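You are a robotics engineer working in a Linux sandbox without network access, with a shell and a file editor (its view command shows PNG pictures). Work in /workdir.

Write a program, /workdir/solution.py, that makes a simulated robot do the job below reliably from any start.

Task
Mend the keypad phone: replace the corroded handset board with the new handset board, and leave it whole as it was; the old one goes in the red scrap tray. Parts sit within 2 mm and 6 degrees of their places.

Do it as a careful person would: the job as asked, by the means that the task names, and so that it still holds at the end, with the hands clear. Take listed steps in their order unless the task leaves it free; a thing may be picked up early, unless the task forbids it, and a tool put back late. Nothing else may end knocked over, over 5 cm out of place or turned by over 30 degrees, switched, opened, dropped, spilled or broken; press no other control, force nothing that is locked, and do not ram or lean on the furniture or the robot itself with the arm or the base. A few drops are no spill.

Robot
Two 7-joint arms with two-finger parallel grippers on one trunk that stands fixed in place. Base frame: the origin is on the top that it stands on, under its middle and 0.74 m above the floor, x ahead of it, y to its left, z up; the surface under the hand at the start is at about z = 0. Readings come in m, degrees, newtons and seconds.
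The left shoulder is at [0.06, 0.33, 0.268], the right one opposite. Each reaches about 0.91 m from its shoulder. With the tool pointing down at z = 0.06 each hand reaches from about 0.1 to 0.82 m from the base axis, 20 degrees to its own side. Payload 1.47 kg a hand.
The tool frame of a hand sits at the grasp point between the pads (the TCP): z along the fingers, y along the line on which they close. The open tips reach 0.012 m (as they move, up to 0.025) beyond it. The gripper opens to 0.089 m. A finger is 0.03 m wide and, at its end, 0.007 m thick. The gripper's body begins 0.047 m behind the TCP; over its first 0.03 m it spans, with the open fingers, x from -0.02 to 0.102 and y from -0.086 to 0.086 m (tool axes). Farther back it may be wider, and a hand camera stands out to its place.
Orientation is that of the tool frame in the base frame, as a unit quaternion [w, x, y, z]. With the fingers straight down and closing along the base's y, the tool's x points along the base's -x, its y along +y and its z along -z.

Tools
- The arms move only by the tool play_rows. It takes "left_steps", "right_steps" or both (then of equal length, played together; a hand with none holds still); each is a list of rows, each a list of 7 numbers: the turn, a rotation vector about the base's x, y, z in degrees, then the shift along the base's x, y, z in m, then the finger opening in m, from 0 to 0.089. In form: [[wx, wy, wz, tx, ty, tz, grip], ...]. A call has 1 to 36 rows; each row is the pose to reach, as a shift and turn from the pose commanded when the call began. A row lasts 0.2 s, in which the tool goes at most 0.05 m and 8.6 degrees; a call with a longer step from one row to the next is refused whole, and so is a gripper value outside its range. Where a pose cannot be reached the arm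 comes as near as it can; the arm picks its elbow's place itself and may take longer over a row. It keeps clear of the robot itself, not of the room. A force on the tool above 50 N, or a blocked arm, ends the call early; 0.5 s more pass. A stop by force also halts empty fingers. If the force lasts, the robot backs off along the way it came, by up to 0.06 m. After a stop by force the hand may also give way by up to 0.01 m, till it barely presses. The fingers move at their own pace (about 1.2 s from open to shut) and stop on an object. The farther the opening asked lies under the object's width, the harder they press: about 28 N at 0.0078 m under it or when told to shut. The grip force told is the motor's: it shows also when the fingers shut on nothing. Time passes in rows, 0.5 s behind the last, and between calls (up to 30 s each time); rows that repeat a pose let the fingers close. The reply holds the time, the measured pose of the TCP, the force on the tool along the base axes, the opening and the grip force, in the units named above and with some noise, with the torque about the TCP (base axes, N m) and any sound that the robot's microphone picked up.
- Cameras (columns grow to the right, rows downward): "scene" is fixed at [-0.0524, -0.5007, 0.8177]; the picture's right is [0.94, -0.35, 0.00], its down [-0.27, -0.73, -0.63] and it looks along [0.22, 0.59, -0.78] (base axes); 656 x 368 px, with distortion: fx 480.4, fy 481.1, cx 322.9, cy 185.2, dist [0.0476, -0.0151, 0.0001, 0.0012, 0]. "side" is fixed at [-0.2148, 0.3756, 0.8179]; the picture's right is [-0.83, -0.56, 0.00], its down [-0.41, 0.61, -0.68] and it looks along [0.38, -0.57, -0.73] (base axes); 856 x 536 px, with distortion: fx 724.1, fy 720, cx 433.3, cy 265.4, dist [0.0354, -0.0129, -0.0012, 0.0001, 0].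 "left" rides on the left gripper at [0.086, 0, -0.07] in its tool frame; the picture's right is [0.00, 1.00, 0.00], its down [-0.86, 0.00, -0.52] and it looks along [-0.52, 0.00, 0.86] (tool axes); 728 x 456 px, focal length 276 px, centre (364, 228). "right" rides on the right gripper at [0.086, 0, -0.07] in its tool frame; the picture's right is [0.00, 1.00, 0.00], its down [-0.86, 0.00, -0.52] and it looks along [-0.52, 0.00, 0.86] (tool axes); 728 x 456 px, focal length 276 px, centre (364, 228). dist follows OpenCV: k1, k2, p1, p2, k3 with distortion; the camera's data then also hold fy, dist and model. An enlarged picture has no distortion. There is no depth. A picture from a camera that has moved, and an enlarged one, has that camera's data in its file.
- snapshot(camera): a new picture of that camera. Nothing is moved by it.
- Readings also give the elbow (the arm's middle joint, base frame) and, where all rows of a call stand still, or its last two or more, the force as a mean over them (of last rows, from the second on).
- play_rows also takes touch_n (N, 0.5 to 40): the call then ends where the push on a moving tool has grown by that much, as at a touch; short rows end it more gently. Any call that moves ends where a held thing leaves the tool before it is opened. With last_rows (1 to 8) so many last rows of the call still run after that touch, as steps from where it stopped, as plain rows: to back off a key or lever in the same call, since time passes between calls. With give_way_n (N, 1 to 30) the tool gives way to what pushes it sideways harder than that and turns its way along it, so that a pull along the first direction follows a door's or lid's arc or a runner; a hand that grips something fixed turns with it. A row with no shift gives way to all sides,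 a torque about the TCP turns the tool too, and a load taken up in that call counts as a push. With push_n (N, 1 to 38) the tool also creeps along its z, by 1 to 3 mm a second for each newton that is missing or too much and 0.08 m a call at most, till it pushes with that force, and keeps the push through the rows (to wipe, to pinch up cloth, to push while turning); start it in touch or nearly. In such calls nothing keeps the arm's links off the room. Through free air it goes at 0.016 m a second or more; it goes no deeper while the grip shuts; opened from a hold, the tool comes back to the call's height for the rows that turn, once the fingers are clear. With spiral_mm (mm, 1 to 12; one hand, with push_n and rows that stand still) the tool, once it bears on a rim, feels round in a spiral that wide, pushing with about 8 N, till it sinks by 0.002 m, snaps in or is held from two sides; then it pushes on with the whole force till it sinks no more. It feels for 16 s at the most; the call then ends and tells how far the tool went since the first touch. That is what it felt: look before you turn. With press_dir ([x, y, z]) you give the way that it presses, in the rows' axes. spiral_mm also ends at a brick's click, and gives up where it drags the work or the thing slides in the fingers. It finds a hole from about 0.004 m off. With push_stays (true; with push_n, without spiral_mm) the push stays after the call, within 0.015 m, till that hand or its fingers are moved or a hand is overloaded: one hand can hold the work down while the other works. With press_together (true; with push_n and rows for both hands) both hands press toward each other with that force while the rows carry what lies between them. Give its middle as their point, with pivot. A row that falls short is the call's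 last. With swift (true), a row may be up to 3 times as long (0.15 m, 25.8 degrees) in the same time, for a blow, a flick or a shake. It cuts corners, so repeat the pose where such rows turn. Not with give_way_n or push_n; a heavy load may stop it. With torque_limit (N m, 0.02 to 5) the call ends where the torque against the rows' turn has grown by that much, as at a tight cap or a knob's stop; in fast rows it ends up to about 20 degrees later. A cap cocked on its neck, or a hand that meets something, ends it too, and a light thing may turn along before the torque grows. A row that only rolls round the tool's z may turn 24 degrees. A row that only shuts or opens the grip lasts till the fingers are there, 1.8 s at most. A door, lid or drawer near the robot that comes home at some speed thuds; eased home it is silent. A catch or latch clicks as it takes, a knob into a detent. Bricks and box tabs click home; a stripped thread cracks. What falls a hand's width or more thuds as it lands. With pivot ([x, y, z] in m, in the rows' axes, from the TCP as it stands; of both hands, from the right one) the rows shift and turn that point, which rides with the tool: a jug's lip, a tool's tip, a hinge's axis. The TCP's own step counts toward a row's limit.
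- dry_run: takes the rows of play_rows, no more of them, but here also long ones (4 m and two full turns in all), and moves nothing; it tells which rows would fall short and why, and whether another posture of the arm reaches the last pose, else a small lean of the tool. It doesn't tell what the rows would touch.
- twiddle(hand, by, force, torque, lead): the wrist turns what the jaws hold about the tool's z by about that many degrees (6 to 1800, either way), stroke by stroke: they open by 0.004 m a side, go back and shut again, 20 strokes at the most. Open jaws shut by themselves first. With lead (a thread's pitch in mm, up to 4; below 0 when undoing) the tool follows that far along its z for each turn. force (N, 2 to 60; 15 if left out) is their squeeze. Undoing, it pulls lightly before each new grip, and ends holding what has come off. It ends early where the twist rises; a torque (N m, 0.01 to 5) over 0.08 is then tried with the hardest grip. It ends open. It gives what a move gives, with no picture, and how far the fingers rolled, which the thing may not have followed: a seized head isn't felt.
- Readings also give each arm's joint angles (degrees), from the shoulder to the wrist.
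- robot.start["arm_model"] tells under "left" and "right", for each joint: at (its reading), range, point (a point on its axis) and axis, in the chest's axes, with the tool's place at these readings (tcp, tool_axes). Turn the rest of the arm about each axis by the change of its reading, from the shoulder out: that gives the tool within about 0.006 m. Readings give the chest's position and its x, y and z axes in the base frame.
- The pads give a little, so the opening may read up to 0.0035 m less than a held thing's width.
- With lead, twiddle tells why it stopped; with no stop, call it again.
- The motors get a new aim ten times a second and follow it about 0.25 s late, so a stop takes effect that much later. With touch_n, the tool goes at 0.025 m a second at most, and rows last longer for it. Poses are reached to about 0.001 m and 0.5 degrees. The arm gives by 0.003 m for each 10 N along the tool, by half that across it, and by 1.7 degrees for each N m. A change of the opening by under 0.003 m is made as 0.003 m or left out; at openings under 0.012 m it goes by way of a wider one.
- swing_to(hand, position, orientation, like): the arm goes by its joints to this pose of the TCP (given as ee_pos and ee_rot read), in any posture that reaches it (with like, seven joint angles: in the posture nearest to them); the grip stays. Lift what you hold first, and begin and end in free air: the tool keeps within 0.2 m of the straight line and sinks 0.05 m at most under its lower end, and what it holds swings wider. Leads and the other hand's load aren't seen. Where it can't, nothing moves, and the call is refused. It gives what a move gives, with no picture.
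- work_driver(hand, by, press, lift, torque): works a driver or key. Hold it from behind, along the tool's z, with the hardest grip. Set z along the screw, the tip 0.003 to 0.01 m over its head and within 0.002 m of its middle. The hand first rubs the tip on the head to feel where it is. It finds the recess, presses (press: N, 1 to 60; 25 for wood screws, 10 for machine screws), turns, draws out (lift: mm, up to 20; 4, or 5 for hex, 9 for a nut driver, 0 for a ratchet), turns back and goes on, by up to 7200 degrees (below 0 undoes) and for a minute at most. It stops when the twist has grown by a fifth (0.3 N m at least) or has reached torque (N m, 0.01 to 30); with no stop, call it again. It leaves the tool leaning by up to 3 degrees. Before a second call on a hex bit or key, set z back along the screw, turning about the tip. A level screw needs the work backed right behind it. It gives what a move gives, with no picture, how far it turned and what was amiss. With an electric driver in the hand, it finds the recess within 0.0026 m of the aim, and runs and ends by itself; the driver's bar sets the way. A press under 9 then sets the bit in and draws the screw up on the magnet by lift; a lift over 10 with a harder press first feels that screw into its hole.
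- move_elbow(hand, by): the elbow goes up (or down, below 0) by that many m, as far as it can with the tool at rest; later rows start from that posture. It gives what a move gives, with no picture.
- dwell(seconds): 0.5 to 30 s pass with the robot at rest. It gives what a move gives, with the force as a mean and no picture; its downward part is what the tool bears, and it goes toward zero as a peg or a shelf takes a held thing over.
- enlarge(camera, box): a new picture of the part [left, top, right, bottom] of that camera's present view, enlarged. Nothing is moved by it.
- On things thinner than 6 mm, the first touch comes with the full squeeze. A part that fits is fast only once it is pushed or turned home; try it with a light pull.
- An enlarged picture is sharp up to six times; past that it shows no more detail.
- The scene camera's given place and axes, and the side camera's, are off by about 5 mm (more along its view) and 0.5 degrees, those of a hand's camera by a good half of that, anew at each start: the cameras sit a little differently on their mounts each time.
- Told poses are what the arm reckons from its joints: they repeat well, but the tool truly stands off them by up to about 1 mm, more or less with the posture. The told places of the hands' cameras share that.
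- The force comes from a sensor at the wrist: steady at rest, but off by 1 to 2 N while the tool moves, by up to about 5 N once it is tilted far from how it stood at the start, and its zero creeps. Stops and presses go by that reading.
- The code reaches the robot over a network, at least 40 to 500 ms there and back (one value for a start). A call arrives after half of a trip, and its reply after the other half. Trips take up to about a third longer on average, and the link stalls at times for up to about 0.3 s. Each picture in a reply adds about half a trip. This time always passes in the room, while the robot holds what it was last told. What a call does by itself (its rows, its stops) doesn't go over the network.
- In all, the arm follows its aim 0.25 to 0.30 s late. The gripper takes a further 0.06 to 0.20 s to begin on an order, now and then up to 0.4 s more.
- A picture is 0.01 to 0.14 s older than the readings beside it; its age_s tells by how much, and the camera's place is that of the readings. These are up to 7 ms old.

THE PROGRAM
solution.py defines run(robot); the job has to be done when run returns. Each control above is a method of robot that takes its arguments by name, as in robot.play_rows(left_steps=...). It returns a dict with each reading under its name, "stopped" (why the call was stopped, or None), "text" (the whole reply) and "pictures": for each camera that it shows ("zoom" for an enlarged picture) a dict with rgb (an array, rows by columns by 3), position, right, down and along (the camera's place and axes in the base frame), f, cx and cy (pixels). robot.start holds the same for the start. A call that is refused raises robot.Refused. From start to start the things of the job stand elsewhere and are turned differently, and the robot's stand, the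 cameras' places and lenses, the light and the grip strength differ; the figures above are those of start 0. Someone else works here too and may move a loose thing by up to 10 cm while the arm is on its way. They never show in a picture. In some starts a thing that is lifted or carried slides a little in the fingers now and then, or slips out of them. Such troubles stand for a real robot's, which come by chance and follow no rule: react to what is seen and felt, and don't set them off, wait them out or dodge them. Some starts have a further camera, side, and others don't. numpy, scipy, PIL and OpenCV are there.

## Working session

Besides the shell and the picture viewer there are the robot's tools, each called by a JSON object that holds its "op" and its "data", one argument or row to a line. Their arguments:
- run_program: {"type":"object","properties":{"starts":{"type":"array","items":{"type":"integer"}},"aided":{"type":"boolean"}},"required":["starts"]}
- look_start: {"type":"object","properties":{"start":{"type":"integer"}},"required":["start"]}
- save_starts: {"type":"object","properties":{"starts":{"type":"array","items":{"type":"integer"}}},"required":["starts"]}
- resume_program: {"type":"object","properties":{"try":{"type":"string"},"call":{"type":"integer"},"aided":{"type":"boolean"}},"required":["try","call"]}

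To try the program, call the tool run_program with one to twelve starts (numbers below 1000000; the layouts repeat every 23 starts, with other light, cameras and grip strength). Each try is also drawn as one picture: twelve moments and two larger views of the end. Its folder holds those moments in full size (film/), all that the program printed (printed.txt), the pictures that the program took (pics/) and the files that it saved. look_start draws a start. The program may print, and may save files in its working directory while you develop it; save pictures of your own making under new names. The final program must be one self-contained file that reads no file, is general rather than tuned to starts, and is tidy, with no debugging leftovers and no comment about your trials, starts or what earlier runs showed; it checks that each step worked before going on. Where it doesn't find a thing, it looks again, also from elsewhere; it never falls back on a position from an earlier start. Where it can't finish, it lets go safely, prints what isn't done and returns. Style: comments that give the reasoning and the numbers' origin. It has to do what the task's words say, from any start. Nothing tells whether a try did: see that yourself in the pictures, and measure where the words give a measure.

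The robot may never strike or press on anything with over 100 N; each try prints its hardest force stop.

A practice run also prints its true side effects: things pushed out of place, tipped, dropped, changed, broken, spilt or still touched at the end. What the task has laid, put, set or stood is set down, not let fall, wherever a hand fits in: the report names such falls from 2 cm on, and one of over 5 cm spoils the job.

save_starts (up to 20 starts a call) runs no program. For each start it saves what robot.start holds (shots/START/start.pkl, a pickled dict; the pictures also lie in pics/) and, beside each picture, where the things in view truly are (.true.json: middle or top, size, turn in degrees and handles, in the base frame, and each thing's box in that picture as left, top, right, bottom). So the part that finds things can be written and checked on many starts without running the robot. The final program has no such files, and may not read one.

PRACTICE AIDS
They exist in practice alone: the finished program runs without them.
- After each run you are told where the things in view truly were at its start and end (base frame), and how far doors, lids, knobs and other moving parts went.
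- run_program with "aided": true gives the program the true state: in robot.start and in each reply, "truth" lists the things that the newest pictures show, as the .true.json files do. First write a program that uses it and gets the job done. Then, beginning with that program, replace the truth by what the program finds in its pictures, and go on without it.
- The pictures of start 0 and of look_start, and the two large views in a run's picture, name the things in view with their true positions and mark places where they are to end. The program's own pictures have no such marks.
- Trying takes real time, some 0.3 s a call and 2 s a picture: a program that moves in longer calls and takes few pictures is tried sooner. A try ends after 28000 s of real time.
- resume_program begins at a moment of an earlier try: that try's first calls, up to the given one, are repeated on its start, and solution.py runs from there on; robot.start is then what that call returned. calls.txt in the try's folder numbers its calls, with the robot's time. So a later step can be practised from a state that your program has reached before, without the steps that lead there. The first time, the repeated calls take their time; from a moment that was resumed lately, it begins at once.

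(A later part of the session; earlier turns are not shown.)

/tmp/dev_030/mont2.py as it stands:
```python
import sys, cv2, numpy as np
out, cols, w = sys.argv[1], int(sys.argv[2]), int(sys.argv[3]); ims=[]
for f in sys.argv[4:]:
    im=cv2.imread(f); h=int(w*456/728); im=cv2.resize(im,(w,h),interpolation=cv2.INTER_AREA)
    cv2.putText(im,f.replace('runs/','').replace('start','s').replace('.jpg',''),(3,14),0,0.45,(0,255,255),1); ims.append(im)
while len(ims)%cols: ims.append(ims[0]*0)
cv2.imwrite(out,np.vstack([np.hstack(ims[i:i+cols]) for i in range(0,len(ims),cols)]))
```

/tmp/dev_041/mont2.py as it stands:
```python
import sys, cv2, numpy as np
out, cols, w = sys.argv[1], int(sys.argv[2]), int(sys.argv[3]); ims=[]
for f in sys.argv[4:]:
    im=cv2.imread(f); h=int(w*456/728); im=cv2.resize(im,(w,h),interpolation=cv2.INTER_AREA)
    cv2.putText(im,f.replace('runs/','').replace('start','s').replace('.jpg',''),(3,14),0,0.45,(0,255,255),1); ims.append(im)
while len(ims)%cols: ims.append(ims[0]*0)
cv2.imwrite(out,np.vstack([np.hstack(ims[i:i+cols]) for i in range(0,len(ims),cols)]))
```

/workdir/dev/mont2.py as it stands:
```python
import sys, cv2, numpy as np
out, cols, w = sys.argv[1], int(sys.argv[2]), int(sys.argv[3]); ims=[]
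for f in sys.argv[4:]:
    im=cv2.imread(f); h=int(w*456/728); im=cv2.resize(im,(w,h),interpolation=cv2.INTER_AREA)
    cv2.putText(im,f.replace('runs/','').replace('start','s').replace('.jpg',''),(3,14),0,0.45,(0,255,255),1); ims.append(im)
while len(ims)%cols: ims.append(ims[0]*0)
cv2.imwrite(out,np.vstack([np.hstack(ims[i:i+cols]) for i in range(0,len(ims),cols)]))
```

{"op": "run_program", "data": {
  "starts": [0,1,2,3,4,5,6,7]
}}

```text
start 0: the program ran to its end; ended at 433 s after 205 calls; force stops 0; side effects: none; picture: runs/062_start0/film.png
truly, at the start (base frame, m): new handset board middle [0.108, -0.139, 0.015], turned -98.0 degrees; keypad middle [0.163, 0.0, 0.031], turned -90.0 degrees; small display middle [0.211, 0.0, 0.029], turned -90.0 degrees; front cover middle [0.19, 0.0, 0.029], turned -90.0 degrees; scrap top [0.27, -0.207, 0.006], turned -84.0 degrees; leaflet middle [0.486, 0.122, 0.133], turned -89.0 degrees; red scrap tray middle [0.27, -0.207, 0.015], turned -84.0 degrees; washer middle [0.247, -0.447, 0.015], turned -90.0 degrees; washer middle [0.247, -0.492, 0.015], turned -90.0 degrees; clamp jaw middle [0.18, -0.451, 0.015], turned -90.0 degrees; purple board rest middle [0.103, -0.176, 0.008], turned -98.0 degrees; cream cover rest middle [0.185, 0.185, 0.008], turned -90.0 degrees; thumb nut middle [0.247, -0.56, 0.014], turned -90.0 degrees; grey clamp rest middle [0.185, -0.515, 0.008], turned -90.0 degrees
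truly, at the end (base frame, m): new handset board middle [0.108, -0.139, 0.015], turned -98.0 degrees; keypad middle [0.162, 0.179, 0.01], turned -90.0 degrees; small display middle [0.25, 0.182, 0.009], turned -90.0 degrees; receiver capsule middle [0.239, 0.0, 0.029], turned -90.0 degrees; front cover middle [0.217, 0.238, 0.01], turned -90.0 degrees; corroded handset board middle [0.19, 0.0, 0.027], turned -90.0 degrees; scrap top [0.27, -0.207, 0.006], turned -84.0 degrees; cream cover rest middle [0.185, 0.185, 0.008], turned -90.0 degrees; leaflet middle [0.486, 0.122, 0.133], turned -89.0 degrees; mended orange phone middle [0.15, 0.465, 0.008], turned -90.0 degrees; brown return box right front ear middle [0.271, 0.631, 0.002], turned to -0.0 degrees (shut 90.0, open 0.0); purple board rest middle [0.103, -0.176, 0.008], turned -98.0 degrees; red scrap tray middle [0.27, -0.207, 0.015], turned -84.0 degrees; brown return box inner wall middle [0.15, 0.577, 0.002], turned to -0.0 degrees (shut 90.0, open 0.0); brown return box wall top middle [0.15, 0.605, 0.002], turned to -0.0 degrees (shut 90.0, open 0.0); brown return box front wall middle [0.15, 0.632, 0.002], turned to -0.0 degrees (shut 90.0, open 0.0)
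truly, parts that move: brown return box right front ear turns from 90 (shut) to 0 (open) degrees: -0 at the start, -0 to -0 on the way, -0 at the end; brown return box inner wall turns from 90 (shut) to 0 (open) degrees: -0 at the start, -0 to -0 on the way, -0 at the end; brown return box wall top turns from 90 (shut) to 0 (open) degrees: -0 at the start, -0 to -0 on the way, -0 at the end; brown return box front wall turns from 90 (shut) to 0 (open) degrees: -0 at the start, -0 to -0 on the way, -0 at the end; brown return box right side turns from 90 (shut) to 0 (open) degrees: 0 at the start, 0 to 0 on the way, 0 at the end

start 1: the program ran to its end; ended at 174 s after 81 calls; force stops 0; side effects: none; picture: runs/062_start1/film.png
truly, at the start (base frame, m): new handset board middle [0.102, -0.14, 0.015], turned -89.0 degrees; keypad middle [0.163, 0.0, 0.031], turned -90.0 degrees; small display middle [0.211, 0.0, 0.029], turned -90.0 degrees; front cover middle [0.19, 0.0, 0.029], turned -90.0 degrees; scrap top [0.267, -0.162, 0.006], turned -110.0 degrees; leaflet middle [0.475, -0.034, 0.133], turned -97.0 degrees; red scrap tray middle [0.267, -0.162, 0.015], turned -110.0 degrees; washer middle [0.247, -0.447, 0.015], turned -90.0 degrees; cream cover rest middle [0.185, 0.185, 0.008], turned -90.0 degrees; washer middle [0.247, -0.492, 0.015], turned -90.0 degrees; clamp jaw middle [0.18, -0.451, 0.015], turned -90.0 degrees; purple board rest middle [0.103, -0.178, 0.008], turned -89.0 degrees
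truly, at the end (base frame, m): new handset board middle [0.102, -0.14, 0.015], turned -89.0 degrees; keypad middle [0.166, 0.0, 0.031], turned -90.0 degrees; small display middle [0.211, 0.0, 0.029], turned -90.0 degrees; receiver capsule middle [0.239, 0.0, 0.029], turned -90.0 degrees; front cover middle [0.216, 0.238, 0.01], turned -90.0 degrees; corroded handset board middle [0.19, 0.0, 0.027], turned -90.0 degrees; scrap top [0.267, -0.162, 0.006], turned -110.0 degrees; brown return box right front ear middle [0.271, 0.631, 0.002], turned to -0.0 degrees (shut 90.0, open 0.0); leaflet middle [0.475, -0.034, 0.133], turned -97.0 degrees; mended orange phone middle [0.15, 0.465, 0.008], turned -90.0 degrees; brown return box inner wall middle [0.15, 0.577, 0.002], turned to -0.0 degrees (shut 90.0, open 0.0); red scrap tray middle [0.267, -0.162, 0.015], turned -110.0 degrees; brown return box wall top middle [0.15, 0.605, 0.002], turned to -0.0 degrees (shut 90.0, open 0.0); cream cover rest middle [0.185, 0.185, 0.008], turned -90.0 degrees; brown return box front wall middle [0.15, 0.632, 0.002], turned to -0.0 degrees (shut 90.0, open 0.0); leaflet middle [0.469, 0.8, 0.133], turned -90.0 degrees
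truly, parts that move: brown return box right front ear turns from 90 (shut) to 0 (open) degrees: -0 at the start, -0 to -0 on the way, -0 at the end; brown return box inner wall turns from 90 (shut) to 0 (open) degrees: -0 at the start, -0 to -0 on the way, -0 at the end; brown return box wall top turns from 90 (shut) to 0 (open) degrees: -0 at the start, -0 to -0 on the way, -0 at the end; brown return box front wall turns from 90 (shut) to 0 (open) degrees: -0 at the start, -0 to -0 on the way, -0 at the end; brown return box right side turns from 90 (shut) to 0 (open) degrees: 0 at the start, 0 to 0 on the way, 0 at the end
RESULT FAIL take off the keypad the right arm was stopped on its way

start 2: the program ran to its end; ended at 460 s after 226 calls; force stops 0; side effects: none; picture: runs/062_start2/film.png
truly, at the start (base frame, m): new handset board middle [0.055, -0.126, 0.015], turned -69.0 degrees; keypad middle [0.163, 0.0, 0.031], turned -90.0 degrees; small display middle [0.211, 0.0, 0.029], turned -90.0 degrees; front cover middle [0.19, 0.0, 0.029], turned -90.0 degrees; scrap top [0.273, -0.203, 0.006], turned -111.0 degrees; leaflet middle [0.501, -0.071, 0.133], turned -93.0 degrees; red scrap tray middle [0.273, -0.203, 0.015], turned -111.0 degrees; clamp jaw middle [0.18, -0.451, 0.015], turned -90.0 degrees; cream cover rest middle [0.185, 0.185, 0.008], turned -90.0 degrees; grey clamp rest middle [0.185, -0.515, 0.008], turned -90.0 degrees; leaflet middle [0.469, -0.74, 0.133], turned -90.0 degrees
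truly, at the end (base frame, m): new handset board middle [0.055, -0.126, 0.015], turned -69.0 degrees; keypad middle [0.162, 0.181, 0.01], turned -90.0 degrees; small display middle [0.25, 0.181, 0.009], turned -90.0 degrees; receiver capsule middle [0.239, 0.0, 0.029], turned -90.0 degrees; front cover middle [0.217, 0.238, 0.01], turned -90.0 degrees; corroded handset board middle [0.19, 0.0, 0.027], turned -90.0 degrees; scrap top [0.273, -0.203, 0.006], turned -111.0 degrees; cream cover rest middle [0.185, 0.185, 0.008], turned -90.0 degrees; mended orange phone middle [0.15, 0.465, 0.008], turned -90.0 degrees; leaflet middle [0.501, -0.071, 0.133], turned -93.0 degrees; red scrap tray middle [0.273, -0.203, 0.015], turned -111.0 degrees; purple board rest middle [0.069, -0.161, 0.008], turned -69.0 degrees

start 3: the program ran to its end; ended at 489 s after 267 calls; force stops 0; side effects: none; picture: runs/062_start3/film.png
truly, at the start (base frame, m): new handset board middle [0.095, -0.132, 0.015], turned -100.0 degrees; keypad middle [0.163, 0.0, 0.031], turned -90.0 degrees; small display middle [0.211, 0.0, 0.029], turned -90.0 degrees; front cover middle [0.19, 0.0, 0.029], turned -90.0 degrees; scrap top [0.258, -0.142, 0.006], turned -64.0 degrees; leaflet middle [0.486, 0.099, 0.133], turned -88.0 degrees; red scrap tray middle [0.258, -0.142, 0.015], turned -64.0 degrees; cream cover rest middle [0.185, 0.185, 0.008], turned -90.0 degrees; washer middle [0.247, -0.447, 0.015], turned -90.0 degrees; clamp jaw middle [0.18, -0.451, 0.015], turned -90.0 degrees; purple board rest middle [0.089, -0.169, 0.008], turned -100.0 degrees
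truly, at the end (base frame, m): new handset board middle [0.095, -0.132, 0.015], turned -100.0 degrees; keypad middle [0.162, 0.179, 0.01], turned -90.0 degrees; small display middle [0.249, 0.182, 0.009], turned -90.0 degrees; receiver capsule middle [0.239, 0.0, 0.029], turned -90.0 degrees; front cover middle [0.217, 0.238, 0.01], turned -90.0 degrees; corroded handset board middle [0.19, 0.0, 0.027], turned -90.0 degrees; scrap top [0.258, -0.142, 0.006], turned -64.0 degrees; cream cover rest middle [0.185, 0.185, 0.008], turned -90.0 degrees; leaflet middle [0.486, 0.099, 0.133], turned -88.0 degrees; mended orange phone middle [0.15, 0.465, 0.008], turned -90.0 degrees; red scrap tray middle [0.258, -0.142, 0.015], turned -64.0 degrees; brown return box right front ear middle [0.271, 0.631, 0.002], turned to -0.0 degrees (shut 90.0, open 0.0); purple board rest middle [0.089, -0.169, 0.008], turned -100.0 degrees; brown return box inner wall middle [0.15, 0.577, 0.002], turned to -0.0 degrees (shut 90.0, open 0.0); brown return box wall top middle [0.15, 0.605, 0.002], turned to -0.0 degrees (shut 90.0, open 0.0); brown return box front wall middle [0.15, 0.632, 0.002], turned to -0.0 degrees (shut 90.0, open 0.0)
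truly, parts that move: brown return box right front ear turns from 90 (shut) to 0 (open) degrees: -0 at the start, -0 to -0 on the way, -0 at the end; brown return box inner wall turns from 90 (shut) to 0 (open) degrees: -0 at the start, -0 to -0 on the way, -0 at the end; brown return box wall top turns from 90 (shut) to 0 (open) degrees: -0 at the start, -0 to -0 on the way, -0 at the end; brown return box front wall turns from 90 (shut) to 0 (open) degrees: -0 at the start, -0 to -0 on the way, -0 at the end; brown return box right side turns from 90 (shut) to 0 (open) degrees: 0 at the start, 0 to 0 on the way, 0 at the end

start 4: the program ran to its end; ended at 339 s after 164 calls; force stops 0; side effects: none; picture: runs/062_start4/film.png
truly, at the start (base frame, m): new handset board middle [0.114, -0.145, 0.015], turned -90.0 degrees; keypad middle [0.163, 0.0, 0.031], turned -90.0 degrees; small display middle [0.211, 0.0, 0.029], turned -90.0 degrees; front cover middle [0.19, 0.0, 0.029], turned -90.0 degrees; scrap top [0.261, -0.216, 0.006], turned -89.0 degrees; leaflet middle [0.501, 0.066, 0.133], turned -82.0 degrees; red scrap tray middle [0.261, -0.216, 0.015], turned -89.0 degrees; washer middle [0.247, -0.447, 0.015], turned -90.0 degrees; cream cover rest middle [0.185, 0.185, 0.008], turned -90.0 degrees; washer middle [0.247, -0.492, 0.015], turned -90.0 degrees; purple board rest middle [0.114, -0.183, 0.008], turned -90.0 degrees; thumb nut middle [0.247, -0.56, 0.014], turned -90.0 degrees
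truly, at the end (base frame, m): new handset board middle [0.114, -0.145, 0.015], turned -90.0 degrees; keypad middle [0.162, 0.18, 0.01], turned -90.0 degrees; small display middle [0.25, 0.181, 0.009], turned -90.0 degrees; receiver capsule middle [0.239, 0.0, 0.029], turned -90.0 degrees; front cover middle [0.218, 0.239, 0.01], turned -90.0 degrees; corroded handset board middle [0.19, 0.0, 0.027], turned -90.0 degrees; scrap top [0.261, -0.216, 0.006], turned -89.0 degrees; cream cover rest middle [0.185, 0.185, 0.008], turned -90.0 degrees; leaflet middle [0.501, 0.066, 0.133], turned -82.0 degrees; mended orange phone middle [0.15, 0.465, 0.008], turned -90.0 degrees; brown return box right front ear middle [0.271, 0.631, 0.002], turned to -0.0 degrees (shut 90.0, open 0.0); purple board rest middle [0.114, -0.183, 0.008], turned -90.0 degrees; brown return box inner wall middle [0.15, 0.577, 0.002], turned to -0.0 degrees (shut 90.0, open 0.0); brown return box wall top middle [0.15, 0.605, 0.002], turned to -0.0 degrees (shut 90.0, open 0.0); red scrap tray middle [0.261, -0.216, 0.015], turned -89.0 degrees; brown return box front wall middle [0.15, 0.632, 0.002], turned to -0.0 degrees (shut 90.0, open 0.0)
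truly, parts that move: brown return box right front ear turns from 90 (shut) to 0 (open) degrees: -0 at the start, -0 to -0 on the way, -0 at the end; brown return box inner wall turns from 90 (shut) to 0 (open) degrees: -0 at the start, -0 to -0 on the way, -0 at the end; brown return box wall top turns from 90 (shut) to 0 (open) degrees: -0 at the start, -0 to -0 on the way, -0 at the end; brown return box front wall turns from 90 (shut) to 0 (open) degrees: -0 at the start, -0 to -0 on the way, -0 at the end; brown return box right side turns from 90 (shut) to 0 (open) degrees: 0 at the start, 0 to 0 on the way, 0 at the end

start 5: the program ran to its end; ended at 363 s after 204 calls; force stops 0; side effects: none; picture: runs/062_start5/film.png
truly, at the start (base frame, m): new handset board middle [0.066, -0.115, 0.015], turned -103.0 degrees; keypad middle [0.163, 0.0, 0.031], turned -90.0 degrees; small display middle [0.211, 0.0, 0.029], turned -90.0 degrees; front cover middle [0.19, 0.0, 0.029], turned -90.0 degrees; scrap top [0.216, -0.211, 0.006], turned -102.0 degrees; leaflet middle [0.478, 0.097, 0.133], turned -88.0 degrees; washer middle [0.247, -0.447, 0.015], turned -90.0 degrees; leaflet middle [0.469, -0.74, 0.133], turned -90.0 degrees; clamp jaw middle [0.18, -0.451, 0.015], turned -90.0 degrees; grey clamp rest middle [0.185, -0.515, 0.008], turned -90.0 degrees; red scrap tray middle [0.216, -0.211, 0.015], turned -102.0 degrees; cleaned circuit board middle [0.185, -0.545, 0.015], turned -90.0 degrees
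truly, at the end (base frame, m): new handset board middle [0.066, -0.115, 0.015], turned -103.0 degrees; keypad middle [0.161, 0.18, 0.01], turned -90.0 degrees; small display middle [0.249, 0.181, 0.009], turned -90.0 degrees; receiver capsule middle [0.24, 0.0, 0.029], turned -90.0 degrees; front cover middle [0.217, 0.238, 0.01], turned -90.0 degrees; corroded handset board middle [0.19, 0.0, 0.027], turned -90.0 degrees; scrap top [0.216, -0.211, 0.006], turned -102.0 degrees; cream cover rest middle [0.185, 0.185, 0.008], turned -90.0 degrees; leaflet middle [0.478, 0.097, 0.133], turned -88.0 degrees; mended orange phone middle [0.15, 0.465, 0.008], turned -90.0 degrees; brown return box right front ear middle [0.271, 0.631, 0.002], turned to -0.0 degrees (shut 90.0, open 0.0); purple board rest middle [0.058, -0.152, 0.008], turned -103.0 degrees; brown return box inner wall middle [0.15, 0.577, 0.002], turned to -0.0 degrees (shut 90.0, open 0.0); red scrap tray middle [0.216, -0.211, 0.015], turned -102.0 degrees; brown return box wall top middle [0.15, 0.605, 0.002], turned to -0.0 degrees (shut 90.0, open 0.0); brown return box front wall middle [0.15, 0.633, 0.002], turned to -0.0 degrees (shut 90.0, open 0.0)
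truly, parts that move: brown return box right front ear turns from 90 (shut) to 0 (open) degrees: -0 at the start, -0 to -0 on the way, -0 at the end; brown return box inner wall turns from 90 (shut) to 0 (open) degrees: -0 at the start, -0 to -0 on the way, -0 at the end; brown return box wall top turns from 90 (shut) to 0 (open) degrees: -0 at the start, -0 to -0 on the way, -0 at the end; brown return box front wall turns from 90 (shut) to 0 (open) degrees: -0 at the start, -0 to -0 on the way, -0 at the end; brown return box right side turns from 90 (shut) to 0 (open) degrees: 0 at the start, 0 to 0 on the way, 0 at the end

start 6: the program ran to its end; ended at 329 s after 188 calls; force stops 0; side effects: none; picture: runs/062_start6/film.png
truly, at the start (base frame, m): new handset board middle [0.099, -0.148, 0.015], turned -85.0 degrees; keypad middle [0.163, 0.0, 0.031], turned -90.0 degrees; small display middle [0.211, 0.0, 0.029], turned -90.0 degrees; front cover middle [0.19, 0.0, 0.029], turned -90.0 degrees; scrap top [0.3, -0.17, 0.006], turned -111.0 degrees; leaflet middle [0.496, -0.033, 0.133], turned -91.0 degrees; red scrap tray middle [0.3, -0.17, 0.015], turned -111.0 degrees; cream cover rest middle [0.185, 0.185, 0.008], turned -90.0 degrees; washer middle [0.247, -0.447, 0.015], turned -90.0 degrees; washer middle [0.247, -0.492, 0.015], turned -90.0 degrees; clamp jaw middle [0.18, -0.451, 0.015], turned -90.0 degrees; purple board rest middle [0.102, -0.186, 0.008], turned -85.0 degrees; clamp jaw middle [0.12, -0.451, 0.015], turned -90.0 degrees
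truly, at the end (base frame, m): new handset board middle [0.099, -0.148, 0.015], turned -85.0 degrees; keypad middle [0.165, 0.179, 0.01], turned -90.0 degrees; small display middle [0.249, 0.182, 0.009], turned -91.0 degrees; receiver capsule middle [0.239, 0.0, 0.029], turned -90.0 degrees; front cover middle [0.218, 0.238, 0.01], turned -90.0 degrees; corroded handset board middle [0.19, 0.0, 0.027], turned -90.0 degrees; scrap top [0.3, -0.17, 0.006], turned -111.0 degrees; cream cover rest middle [0.185, 0.185, 0.008], turned -90.0 degrees; mended orange phone middle [0.15, 0.465, 0.008], turned -90.0 degrees; leaflet middle [0.496, -0.033, 0.133], turned -91.0 degrees; red scrap tray middle [0.3, -0.17, 0.015], turned -111.0 degrees; brown return box right front ear middle [0.271, 0.631, 0.002], turned to -0.0 degrees (shut 90.0, open 0.0); brown return box inner wall middle [0.15, 0.577, 0.002], turned to -0.0 degrees (shut 90.0, open 0.0); purple board rest middle [0.102, -0.186, 0.008], turned -85.0 degrees; brown return box wall top middle [0.15, 0.605, 0.002], turned to -0.0 degrees (shut 90.0, open 0.0); brown return box front wall middle [0.15, 0.632, 0.002], turned to -0.0 degrees (shut 90.0, open 0.0)
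truly, parts that move: brown return box right front ear turns from 90 (shut) to 0 (open) degrees: -0 at the start, -0 to -0 on the way, -0 at the end; brown return box inner wall turns from 90 (shut) to 0 (open) degrees: -0 at the start, -0 to -0 on the way, -0 at the end; brown return box wall top turns from 90 (shut) to 0 (open) degrees: -0 at the start, -0 to -0 on the way, -0 at the end; brown return box front wall turns from 90 (shut) to 0 (open) degrees: -0 at the start, -0 to -0 on the way, -0 at the end; brown return box right side turns from 90 (shut) to 0 (open) degrees: 0 at the start, 0 to 0 on the way, 0 at the end; brown return box left front ear turns from 90 (shut) to 0 (open) degrees: -0 at the start, -0 to -0 on the way, -0 at the end

start 7: the program ran to its end; ended at 720 s after 363 calls; force stops 0; side effects: none; picture: runs/062_start7/film.png
truly, at the start (base frame, m): new handset board middle [0.092, -0.113, 0.015], turned -100.0 degrees; keypad middle [0.163, 0.0, 0.031], turned -90.0 degrees; small display middle [0.211, 0.0, 0.029], turned -90.0 degrees; front cover middle [0.19, 0.0, 0.029], turned -90.0 degrees; scrap top [0.256, -0.219, 0.006], turned -93.0 degrees; leaflet middle [0.484, 0.052, 0.133], turned -96.0 degrees; red scrap tray middle [0.256, -0.219, 0.015], turned -93.0 degrees; washer middle [0.247, -0.447, 0.015], turned -90.0 degrees; washer middle [0.247, -0.492, 0.015], turned -90.0 degrees; cream cover rest middle [0.185, 0.185, 0.008], turned -90.0 degrees; clamp jaw middle [0.18, -0.451, 0.015], turned -90.0 degrees; thumb nut middle [0.247, -0.56, 0.014], turned -90.0 degrees
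truly, at the end (base frame, m): new handset board middle [0.092, -0.113, 0.015], turned -100.0 degrees; keypad middle [0.162, 0.179, 0.01], turned -90.0 degrees; small display middle [0.25, 0.181, 0.009], turned -90.0 degrees; receiver capsule middle [0.239, -0.001, 0.029], turned -90.0 degrees; front cover middle [0.217, 0.238, 0.01], turned -90.0 degrees; corroded handset board middle [0.19, 0.0, 0.027], turned -90.0 degrees; scrap top [0.256, -0.219, 0.006], turned -93.0 degrees; cream cover rest middle [0.184, 0.185, 0.008], turned -90.0 degrees; leaflet middle [0.484, 0.052, 0.133], turned -96.0 degrees; mended orange phone middle [0.15, 0.465, 0.008], turned -90.0 degrees; brown return box right front ear middle [0.271, 0.631, 0.002], turned to -0.0 degrees (shut 90.0, open 0.0); purple board rest middle [0.085, -0.151, 0.008], turned -100.0 degrees; brown return box inner wall middle [0.15, 0.577, 0.002], turned to -0.0 degrees (shut 90.0, open 0.0); brown return box wall top middle [0.15, 0.605, 0.002], turned to -0.0 degrees (shut 90.0, open 0.0); red scrap tray middle [0.256, -0.219, 0.015], turned -93.0 degrees; brown return box front wall middle [0.15, 0.632, 0.002], turned to -0.0 degrees (shut 90.0, open 0.0)
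truly, parts that move: brown return box right front ear turns from 90 (shut) to 0 (open) degrees: -0 at the start, -0 to -0 on the way, -0 at the end; brown return box inner wall turns from 90 (shut) to 0 (open) degrees: -0 at the start, -0 to -0 on the way, -0 at the end; brown return box front wall turns from 90 (shut) to 0 (open) degrees: -0 at the start, -0 to -0 on the way, -0 at the end; brown return box right side turns from 90 (shut) to 0 (open) degrees: 0 at the start, 0 to 0 on the way, 0 at the end; brown return box wall top turns from 90 (shut) to 0 (open) degrees: -0 at the start, -0 to -0 on the way, -0 at the end
```

```bash
cd /workdir; python3 dev/mont2.py /tmp/d62.png 6 260 runs/062_start*/drop_*.jpg; for d in runs/062_start*; do echo $d; grep "^DROP\|^PRINT\|RESULT\|> topple\|^END" $d/log.txt | cut -c1-110; done
```

```text
runs/062_start0
RESULT ok take off the front cover
DROP keypad (163.10 27.70 65.80|0.23 -0.23 -179.77)
PRINT Trying again: the keypad was let go on purpose.
PRINT Trying another grip: the keypad does not show between the fingers.
PRINT Trying again: the keypad has moved.
PRINT Trying another grip: the keypad does not show between the fingers.
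PRINT Trying again: the keypad has moved.
RESULT ok take off the keypad
DROP display (214.90 27.10 66.20|0.01 6.88 -179.88)
PRINT Trying again: the display was let go on purpose.
PRINT Trying another grip: the display does not show between the fingers.
PRINT Trying again: the display has moved.
PRINT Trying another grip: the fingers do not get down round the display.
PRINT Trying another grip: the fingers do not get down round the display.
RESULT ok take off the display
END 432.7
runs/062_start1
RESULT ok take off the front cover
PRINT Trying again: the keypad slipped out of the fingers.
PRINT RESULT FAIL take off the keypad the right arm was stopped on its way
END 173.6
runs/062_start2
RESULT ok take off the front cover
DROP keypad (163.10 27.30 66.50|-0.46 -0.11 -179.88)
PRINT Trying again: the keypad was let go on purpose.
RESULT ok take off the keypad
DROP display (216.20 30.50 67.20|-0.47 6.88 179.86)
PRINT Trying again: the display was let go on purpose.
PRINT Trying another grip: the fingers do not get down round the display.
PRINT Trying another grip: the fingers do not get down round the display.
PRINT Trying another grip: the fingers do not get down round the display.
PRINT Trying another grip: the fingers do not get down round the display.
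PRINT Trying another grip: the fingers do not get down round the display.
PRINT Trying another grip: the fingers do not get down round the display.
PRINT Trying another grip: the fingers do not get down round the display.
PRINT Trying another grip: the fingers do not get down round the display.
PRINT Trying another grip: the fingers do not get down round the display.
PRINT Trying another grip: the fingers do not get down round the display.
RESULT ok take off the display
END 460.0
runs/062_start3
RESULT ok take off the front cover
DROP keypad (164.10 27.10 65.80|-0.00 0.46 179.89)
PRINT Trying again: the keypad was let go on purpose.
PRINT Trying another grip: the keypad does not show between the fingers.
PRINT Trying again: the keypad has moved.
RESULT ok take off the keypad
DROP display (215.80 30.00 66.50|-0.01 7.22 179.88)
PRINT Trying again: the display was let go on purpose.
PRINT Trying another grip: the fingers do not get down round the display.
PRINT Trying another grip: the fingers do not get down round the display.
PRINT Trying another grip: the fingers do not get down round the display.
PRINT Trying another grip: the fingers do not get down round the display.
PRINT Trying another grip: the fingers do not get down round the display.
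PRINT Trying another grip: the fingers do not get down round the display.
PRINT Trying another grip: the fingers do not get down round the display.
PRINT Trying another grip: the fingers do not get down round the display.
PRINT Trying another grip: the fingers do not get down round the display.
PRINT Trying another grip: the fingers do not get down round the display.
PRINT Trying another grip: the fingers do not get down round the display.
PRINT Trying another grip: the fingers do not get down round the display.
PRINT Trying another grip: the fingers do not get down round the display.
RESULT ok take off the display
END 489.1
runs/062_start4
RESULT ok take off the front cover
DROP keypad (163.20 30.10 65.50|-0.34 -0.23 -179.88)
PRINT Trying again: the keypad was let go on purpose.
PRINT Trying another grip: the fingers do not get down round the keypad.
PRINT Trying another grip: the keypad does not show between the fingers.
RESULT ok take off the keypad
DROP display (215.20 28.20 66.30|0.24 7.34 -179.87)
PRINT Trying again: the display was let go on purpose.
RESULT ok take off the display
END 338.2
runs/062_start5
RESULT ok take off the front cover
DROP keypad (163.70 27.80 65.90|0.23 -0.12 -179.66)
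PRINT Trying again: the keypad was let go on purpose.
RESULT ok take off the keypad
DROP display (215.50 31.80 66.30|-0.12 6.88 179.99)
PRINT Trying again: the display was let go on purpose.
PRINT Trying another grip: something is in the right hand's way.
PRINT Trying another grip: something is in the right hand's way.
PRINT Trying another grip: something is in the right hand's way.
PRINT Trying another grip: something is in the right hand's way.
PRINT Trying another grip: something is in the right hand's way.
PRINT Trying another grip: something is in the right hand's way.
PRINT Trying another grip: something is in the right hand's way.
PRINT Trying another grip: something is in the right hand's way.
PRINT Trying another grip: something is in the right hand's way.
PRINT Trying another grip: something is in the right hand's way.
PRINT Trying another grip: the fingers do not get down round the display.
RESULT ok take off the display
END 363.3
runs/062_start6
RESULT ok take off the front cover
DROP keypad (162.60 31.60 66.10|0.00 0.00 179.66)
PRINT Trying again: the keypad was let go on purpose.
PRINT Trying another grip: something is in the right hand's way.
PRINT Trying another grip: the fingers do not get down round the keypad.
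PRINT Trying another grip: the fingers do not get down round the keypad.
PRINT Trying again: the right hand cannot reach there.
RESULT ok take off the keypad
DROP display (215.50 32.30 65.60|0.02 7.11 -179.65)
PRINT Trying again: the display was let go on purpose.
RESULT ok take off the display
END 328.4
runs/062_start7
RESULT ok take off the front cover
DROP keypad (163.80 29.90 65.80|0.23 0.23 179.89)
PRINT Trying again: the keypad was let go on purpose.
PRINT Trying another grip: the keypad does not show between the fingers.
PRINT Trying again: the keypad has moved.
RESULT ok take off the keypad
DROP display (215.30 27.40 66.00|0.00 7.11 180.00)
PRINT Trying again: the display was let go on purpose.
PRINT Trying again: the right hand was stopped: stopped in row 5 (right hand): the arm was blocked (arm near t
 > topple overturned display (219.87 191.67 22.79|-90.17 -69.00 180.00) 
PRINT Trying another grip: the fingers do not get down round the display.
PRINT Trying another grip: something is in the right hand's way.
PRINT Trying another grip: the fingers do not get down round the display.
PRINT Trying another grip: the fingers do not get down round the display.
PRINT Trying another grip: the fingers do not get down round the display.
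RESULT ok take off the display
END 720.1
```

View /tmp/d62.png

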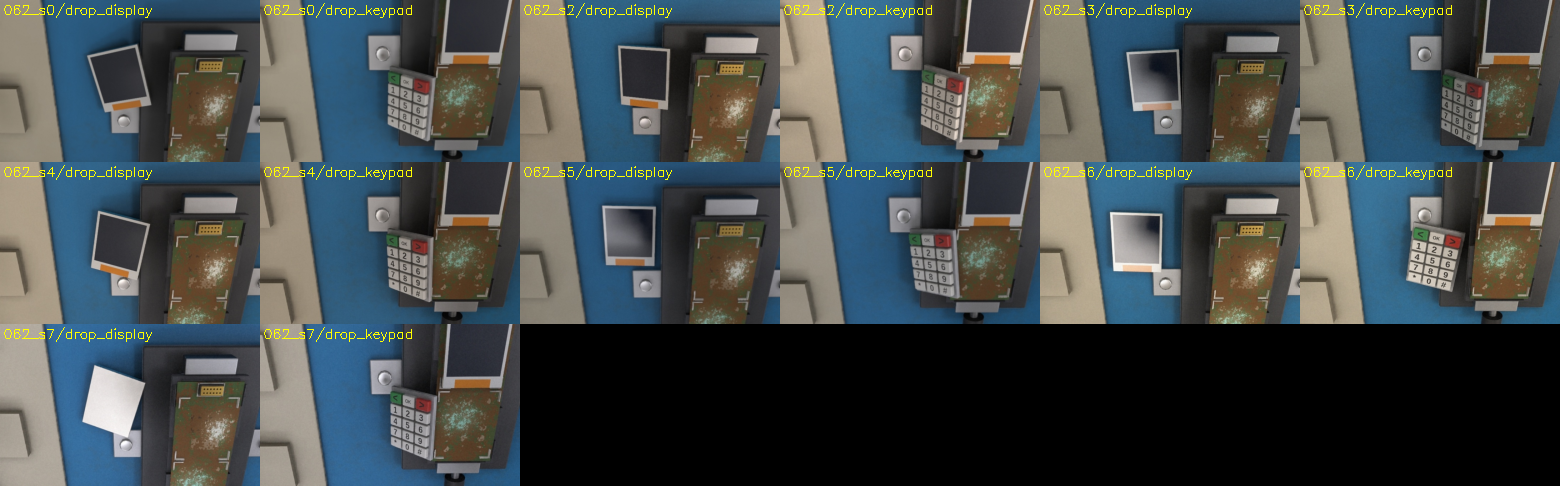

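```bash
cd /workdir; grep -v "misfit" runs/062_start1/log.txt | cut -c1-260 | sed 's/stopped in row.*J \[/STOP J[/' | sed -n '/slipped/,$p' | tail -42; echo; grep -B9 -A8 "PRINT.*blocked" runs/062_start7/log.txt | cut -c1-420
```

```text
PRINT Trying again: the keypad slipped out of the fingers.
 > let_go 
 > release 
      #58 t121 r (163.00 33.30 66.30|-0.11 -0.11 -0.11) F [0.2, 0.0, 0.1] w36.3 0.1  J [63, 0, 11, 148, 0, 32, 74]
      #59 t124 r (162.90 33.20 73.90|-0.11 -0.11 -0.11) F [0.1, -0.2, 0.0] w36.3 0.0  J [63, -1, 11, 147, 0, 34, 74]
 > find cream rest 
      #60 t127 r (174.50 184.30 190.60|0.00 -0.11 -0.11) F [-0.2, -0.2, 0.0] w16.4 0.0  J [65, 13, 14, 107, -4, 60, 80]
    look v061 cream rest (184.38 184.54 5.89|-0.02 0.50 -0.06) q 1.0 2
 > find keypad 
      #62 t130 r (163.40 32.50 78.00|-0.11 0.00 -0.00) F [-0.4, 0.0, -0.1] w36.3 0.1  J [61, -2, 13, 147, 1, 35, 74]
    look v063 keypad None q 0.42 205
      #64 t135 r (152.50 32.70 189.70|0.46 -0.11 -0.00) F [-0.1, -0.1, 0.0] w16.4 0.1  J [64, -16, 11, 140, 4, 56, 72]
      #66 t140 r (150.40 32.40 189.70|-0.11 -0.11 -0.11) F [0.0, 0.0, 0.0] w16.4 0.2  J [64, -16, 11, 140, 4, 56, 73]
    look v067 keypad (163.18 28.01 22.64|-0.17 -0.39 -41.63) q 0.93 164
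      #68 t145 r (162.90 28.10 66.00|-0.11 -0.00 -0.11) F [-0.2, 0.1, 0.0] w36.3 0.0  J [62, -1, 12, 149, 0, 32, 74]
    look v069 keypad (163.46 28.00 21.97|-0.50 0.58 -42.91) q 0.82 4
 > clasp keypad (163.46 28.00 21.97|-0.50 0.58 -42.91) G(t90 c0 p-30 w41 a0) 
      #70 t150 r (164.30 54.80 66.20|89.54 13.16 0.93) F [0.2, 0.1, 0.3] w45.1 0.1  J [58, 12, 18, 131, -7, 51, -8]
      #71 t152 r (164.20 54.60 48.70|89.46 12.99 0.26) F [0.1, 0.2, 0.2] w45.1 0.1  J [59, 14, 17, 132, -9, 48, -6]
   > settle (163.96 54.62 48.62|89.63 12.91 -179.41) 
   > lower (163.86 49.45 43.06|89.63 12.91 -179.41) 
      #72 t156 r (163.50 49.60 43.10|89.72 12.90 0.38) F [-0.2, 0.3, 0.2] w45.6 0.5  J [59, 14, 17, 133, -9, 47, -7]
    look v073 keypad (162.20 27.47 22.45|-2.04 0.77 -41.81) q 0.88 4
      #74 t159 r (163.60 50.30 43.50|89.65 12.75 0.53) F [-0.6, 0.0, 2.8] w42.0 27.1  J [58, 14, 17, 133, -9, 47, -7]
      #75 t161 r (163.50 49.70 49.40|89.75 12.58 0.71) F [-0.1, 0.0, -0.2] w42.0 26.3  J [58, 13, 18, 133, -8, 48, -8]
      #76 t165 r (162.70 28.50 74.80|89.78 -30.00 -0.45) F [0.2, -0.2, -0.3] w39.3 27.4  J [87, -5, -3, 156, 107, 3, -113]
    look v077 keypad (162.19 25.42 38.70|-1.47 -1.95 -3.06) q 0.85 4
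    grip (0.70 1.27 36.52|89.97 -33.02 1.99)
 > bring_over (161.38 178.55 5.89|-0.02 0.00 0.00) 
 > swing (330.00 -520.00 350.00|-90.00 0.00 180.00) 
      #78 t168 r (163.30 28.60 350.20|89.55 -30.16 -0.22) F [-0.1, -0.1, 0.0] w39.3 27.0  J [52, -44, 12, 143, 26, 55, -36]
      #79 t170 r (207.60 2.40 358.80|75.73 -27.70 0.17) F [0.1, -0.3, 0.2] w25.2 0.0 stopped (right hand): the held thing left the tool; the commanded pose is now the measured heard: thud J [50, -45, 9, 142, 18, 57, -24]
PRINT RESULT FAIL take off the keypad the right arm was stopped on its way
 > let_go 
 > release 
      #80 t172 r (205.40 3.20 358.40|76.08 -27.58 0.16) F [0.0, 0.0, 0.0] w45.1 0.0  J [50, -45, 9, 142, 18, 57, -24]
      #81 t174 r (205.10 3.50 366.30|76.08 -27.58 0.16) F [0.0, -0.1, -0.3] w45.1 0.0  J [50, -45, 9, 140, 18, 58, -24]
END 173.6

      #195 t385 r (149.60 -104.70 190.60|-0.34 -0.23 -0.11) F [-0.1, -0.3, -0.1] w16.0 0.1  J [44, -50, 22, 160, 18, 69, 52]
    look v196 overturned display None q 0.63 205
      #197 t389 r (149.70 -104.80 190.60|0.34 -0.11 -0.11) F [0.0, -0.3, -0.3] w16.0 0.0  J [44, -50, 22, 160, 18, 69, 52]
    look v198 overturned display None q 0.6 205
      #199 t393 r (150.70 -202.70 189.00|-0.23 0.46 0.46) F [0.1, 0.0, -0.6] w16.0 0.0  J [42, -76, 9, 171, 10, 85, 44]
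    look v200 overturned display None q 0.53 205
      #201 t397 r (149.70 -202.30 190.40|-0.23 0.11 -0.00) F [0.0, -0.3, -0.8] w16.0 0.1  J [42, -76, 10, 170, 10, 85, 44]
    look v202 overturned display (-35.07 -197.98 6.45|-176.97 19.61 2.42) q 0.7 205
      #203 t403 r (126.80 -201.60 175.20|0.11 -0.34 -0.00) F [-0.1, -0.2, -0.5] w49.9 0.2 stopped in row 5 (right hand): the arm was blocked (arm near the robot's body); the comman stops so far: 1 J [93, -86, -24, 173, -24, 92, 90]
PRINT Trying again: the right hand was stopped: stopped in row 5 (right hand): the arm was blocked (arm near the robot's body); the commanded pose is now the measured one.
 > let_go 
 > release 
      #204 t404 r (126.90 -201.50 175.40|0.11 -0.34 0.11) F [0.0, -0.4, -0.7] w40.2 0.0  stops so far: 1 J [93, -86, -24, 173, -24, 92, 90]
      #205 t406 r (127.20 -201.50 183.40|0.11 -0.34 0.11) F [0.2, -0.2, -0.5] w40.2 0.0  stops so far: 1 J [94, -85, -23, 172, -23, 93, 91]
 > find cream rest 
      #206 t410 r (175.60 184.50 190.30|0.11 0.00 -0.23) F [0.1, 0.2, -0.7] w16.0 0.1  stops so far: 1 J [120, 18, -47, 107, 15, 62, 66]
    misfit 0.48 0.69
    look v207 cream rest (185.88 185.11 5.78|-0.19 0.25 0.06) q 1.0 2
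```

```bash
cd /workdir; sed -n '/DROP display/,$p' runs/062_start7/log.txt | grep -v "misfit\|^      #\|    J \[" | cut -c1-150 | grep -v "look v... display None" | head -70
```

```text
DROP display (215.30 27.40 66.00|0.00 7.11 180.00)
PRINT Trying again: the display was let go on purpose.
 > let_go 
 > release 
 > find cream rest 
    look v126 cream rest (185.78 184.88 5.53|-0.20 0.20 0.06) q 1.0 2
 > find display 
 > find cream rest 
    look v180 cream rest (186.04 184.68 5.59|-0.20 0.24 0.04) q 1.0 2
 > find overturned display 
    look v184 overturned display (224.36 62.48 4.65|72.73 8.77 -2.95) q 1.0 4
    look v186 overturned display None q 0.33 205
    look v188 overturned display None q 0.4 205
    look v190 overturned display None q 0.43 205
    look v192 overturned display None q 0.4 205
    look v196 overturned display None q 0.63 205
    look v198 overturned display None q 0.6 205
    look v200 overturned display None q 0.53 205
    look v202 overturned display (-35.07 -197.98 6.45|-176.97 19.61 2.42) q 0.7 205
PRINT Trying again: the right hand was stopped: stopped in row 5 (right hand): the arm was blocked (arm near the robot's body); the commanded pose is 
 > let_go 
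 > release 
 > find cream rest 
    look v207 cream rest (185.88 185.11 5.78|-0.19 0.25 0.06) q 1.0 2
 > find display 
 > find cream rest 
    look v261 cream rest (185.85 184.77 5.79|-0.17 0.25 0.08) q 1.0 2
 > find overturned display 
    look v265 overturned display (302.93 65.33 0.96|89.79 -0.43 -0.22) q 1.0 4
    look v267 overturned display (303.00 65.50 1.20|89.80 0.02 0.27) q 1.0 4
 > clasp overturned display (303.00 65.50 1.20|89.80 0.00 0.00) G(t0 c15 p0 w43 a0) 
   > settle (303.00 65.50 30.77|89.80 0.00 180.00) 
   > lower (303.00 65.50 21.77|89.80 0.00 180.00) 
    look v274 overturned display (303.08 65.45 1.27|89.85 0.02 0.17) q 1.0 2
    look v278 overturned display (303.75 63.63 40.08|89.71 0.54 0.21) q 1.0 2
    grip (2.21 0.01 25.92|0.04 -0.50 -0.10)
 > bring_over (201.67 120.72 12.79|89.83 0.00 0.00) 
    look v280 overturned display (201.13 120.90 39.84|90.02 -0.32 0.10) q 1.0 3
    grip (2.26 -0.04 25.91|0.05 -0.39 0.01)
 > touch_down (201.67 120.72 12.79|89.83 0.00 0.00) 
   > lower (202.30 123.00 31.50|89.52 -0.41 179.60) 
 > release 
 > topple overturned display (219.87 191.67 22.79|-90.17 -69.00 180.00) 
 > find overturned display 
    look v286 overturned display (201.99 124.42 12.58|88.49 -11.39 1.46) q 0.87 64
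   > lower (202.32 137.17 41.06|88.49 35.00 180.00) 
 > touch_down (219.87 191.67 22.79|-90.17 -69.00 180.00) 
   > lower (219.50 161.90 25.00|90.17 -60.45 179.72) 
 > release 
 > find display 
 > swing (330.00 -520.00 350.00|-90.00 0.00 180.00) 
 > swing (230.00 0.00 350.00|0.00 0.00 180.00) 
    look v305 display (219.78 177.74 6.89|-1.93 -0.75 -0.09) q 1.0 4
    look v307 display (219.15 177.64 6.68|-1.97 -0.51 0.09) q 1.0 4
 > clasp display (219.15 177.64 6.68|-1.97 0.00 0.00) G(t0 c10 p7 w36 a0) 
   > settle (217.18 177.71 39.22|-1.97 7.00 180.00) 
   > lower (217.18 177.71 32.02|-1.97 7.00 180.00) 
PRINT Trying another grip: the fingers do not get down round the display.
 > release 
    look v313 display (219.09 177.53 6.58|-1.95 -0.48 0.04) q 1.0 4
 > clasp display (219.09 177.53 6.58|-1.95 0.00 0.00) G(t0 c0 p12 w36 a0) 
   > settle (209.37 177.87 39.96|-1.95 12.00 180.00) 
PRINT Trying another grip: something is in the right hand's way.
 > release 
    look v321 display (218.34 177.91 6.72|-1.99 -0.51 0.17) q 1.0 4
 > clasp display (218.34 177.91 6.72|-1.99 0.00 0.00) G(t0 c0 p-12 w36 a0) 
   > settle (228.06 177.57 40.10|-1.99 -12.00 180.00) 
   > lower (228.06 177.57 32.90|-1.99 -12.00 180.00) 
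PRINT Trying another grip: the fingers do not get down round the display.
 > release 
```

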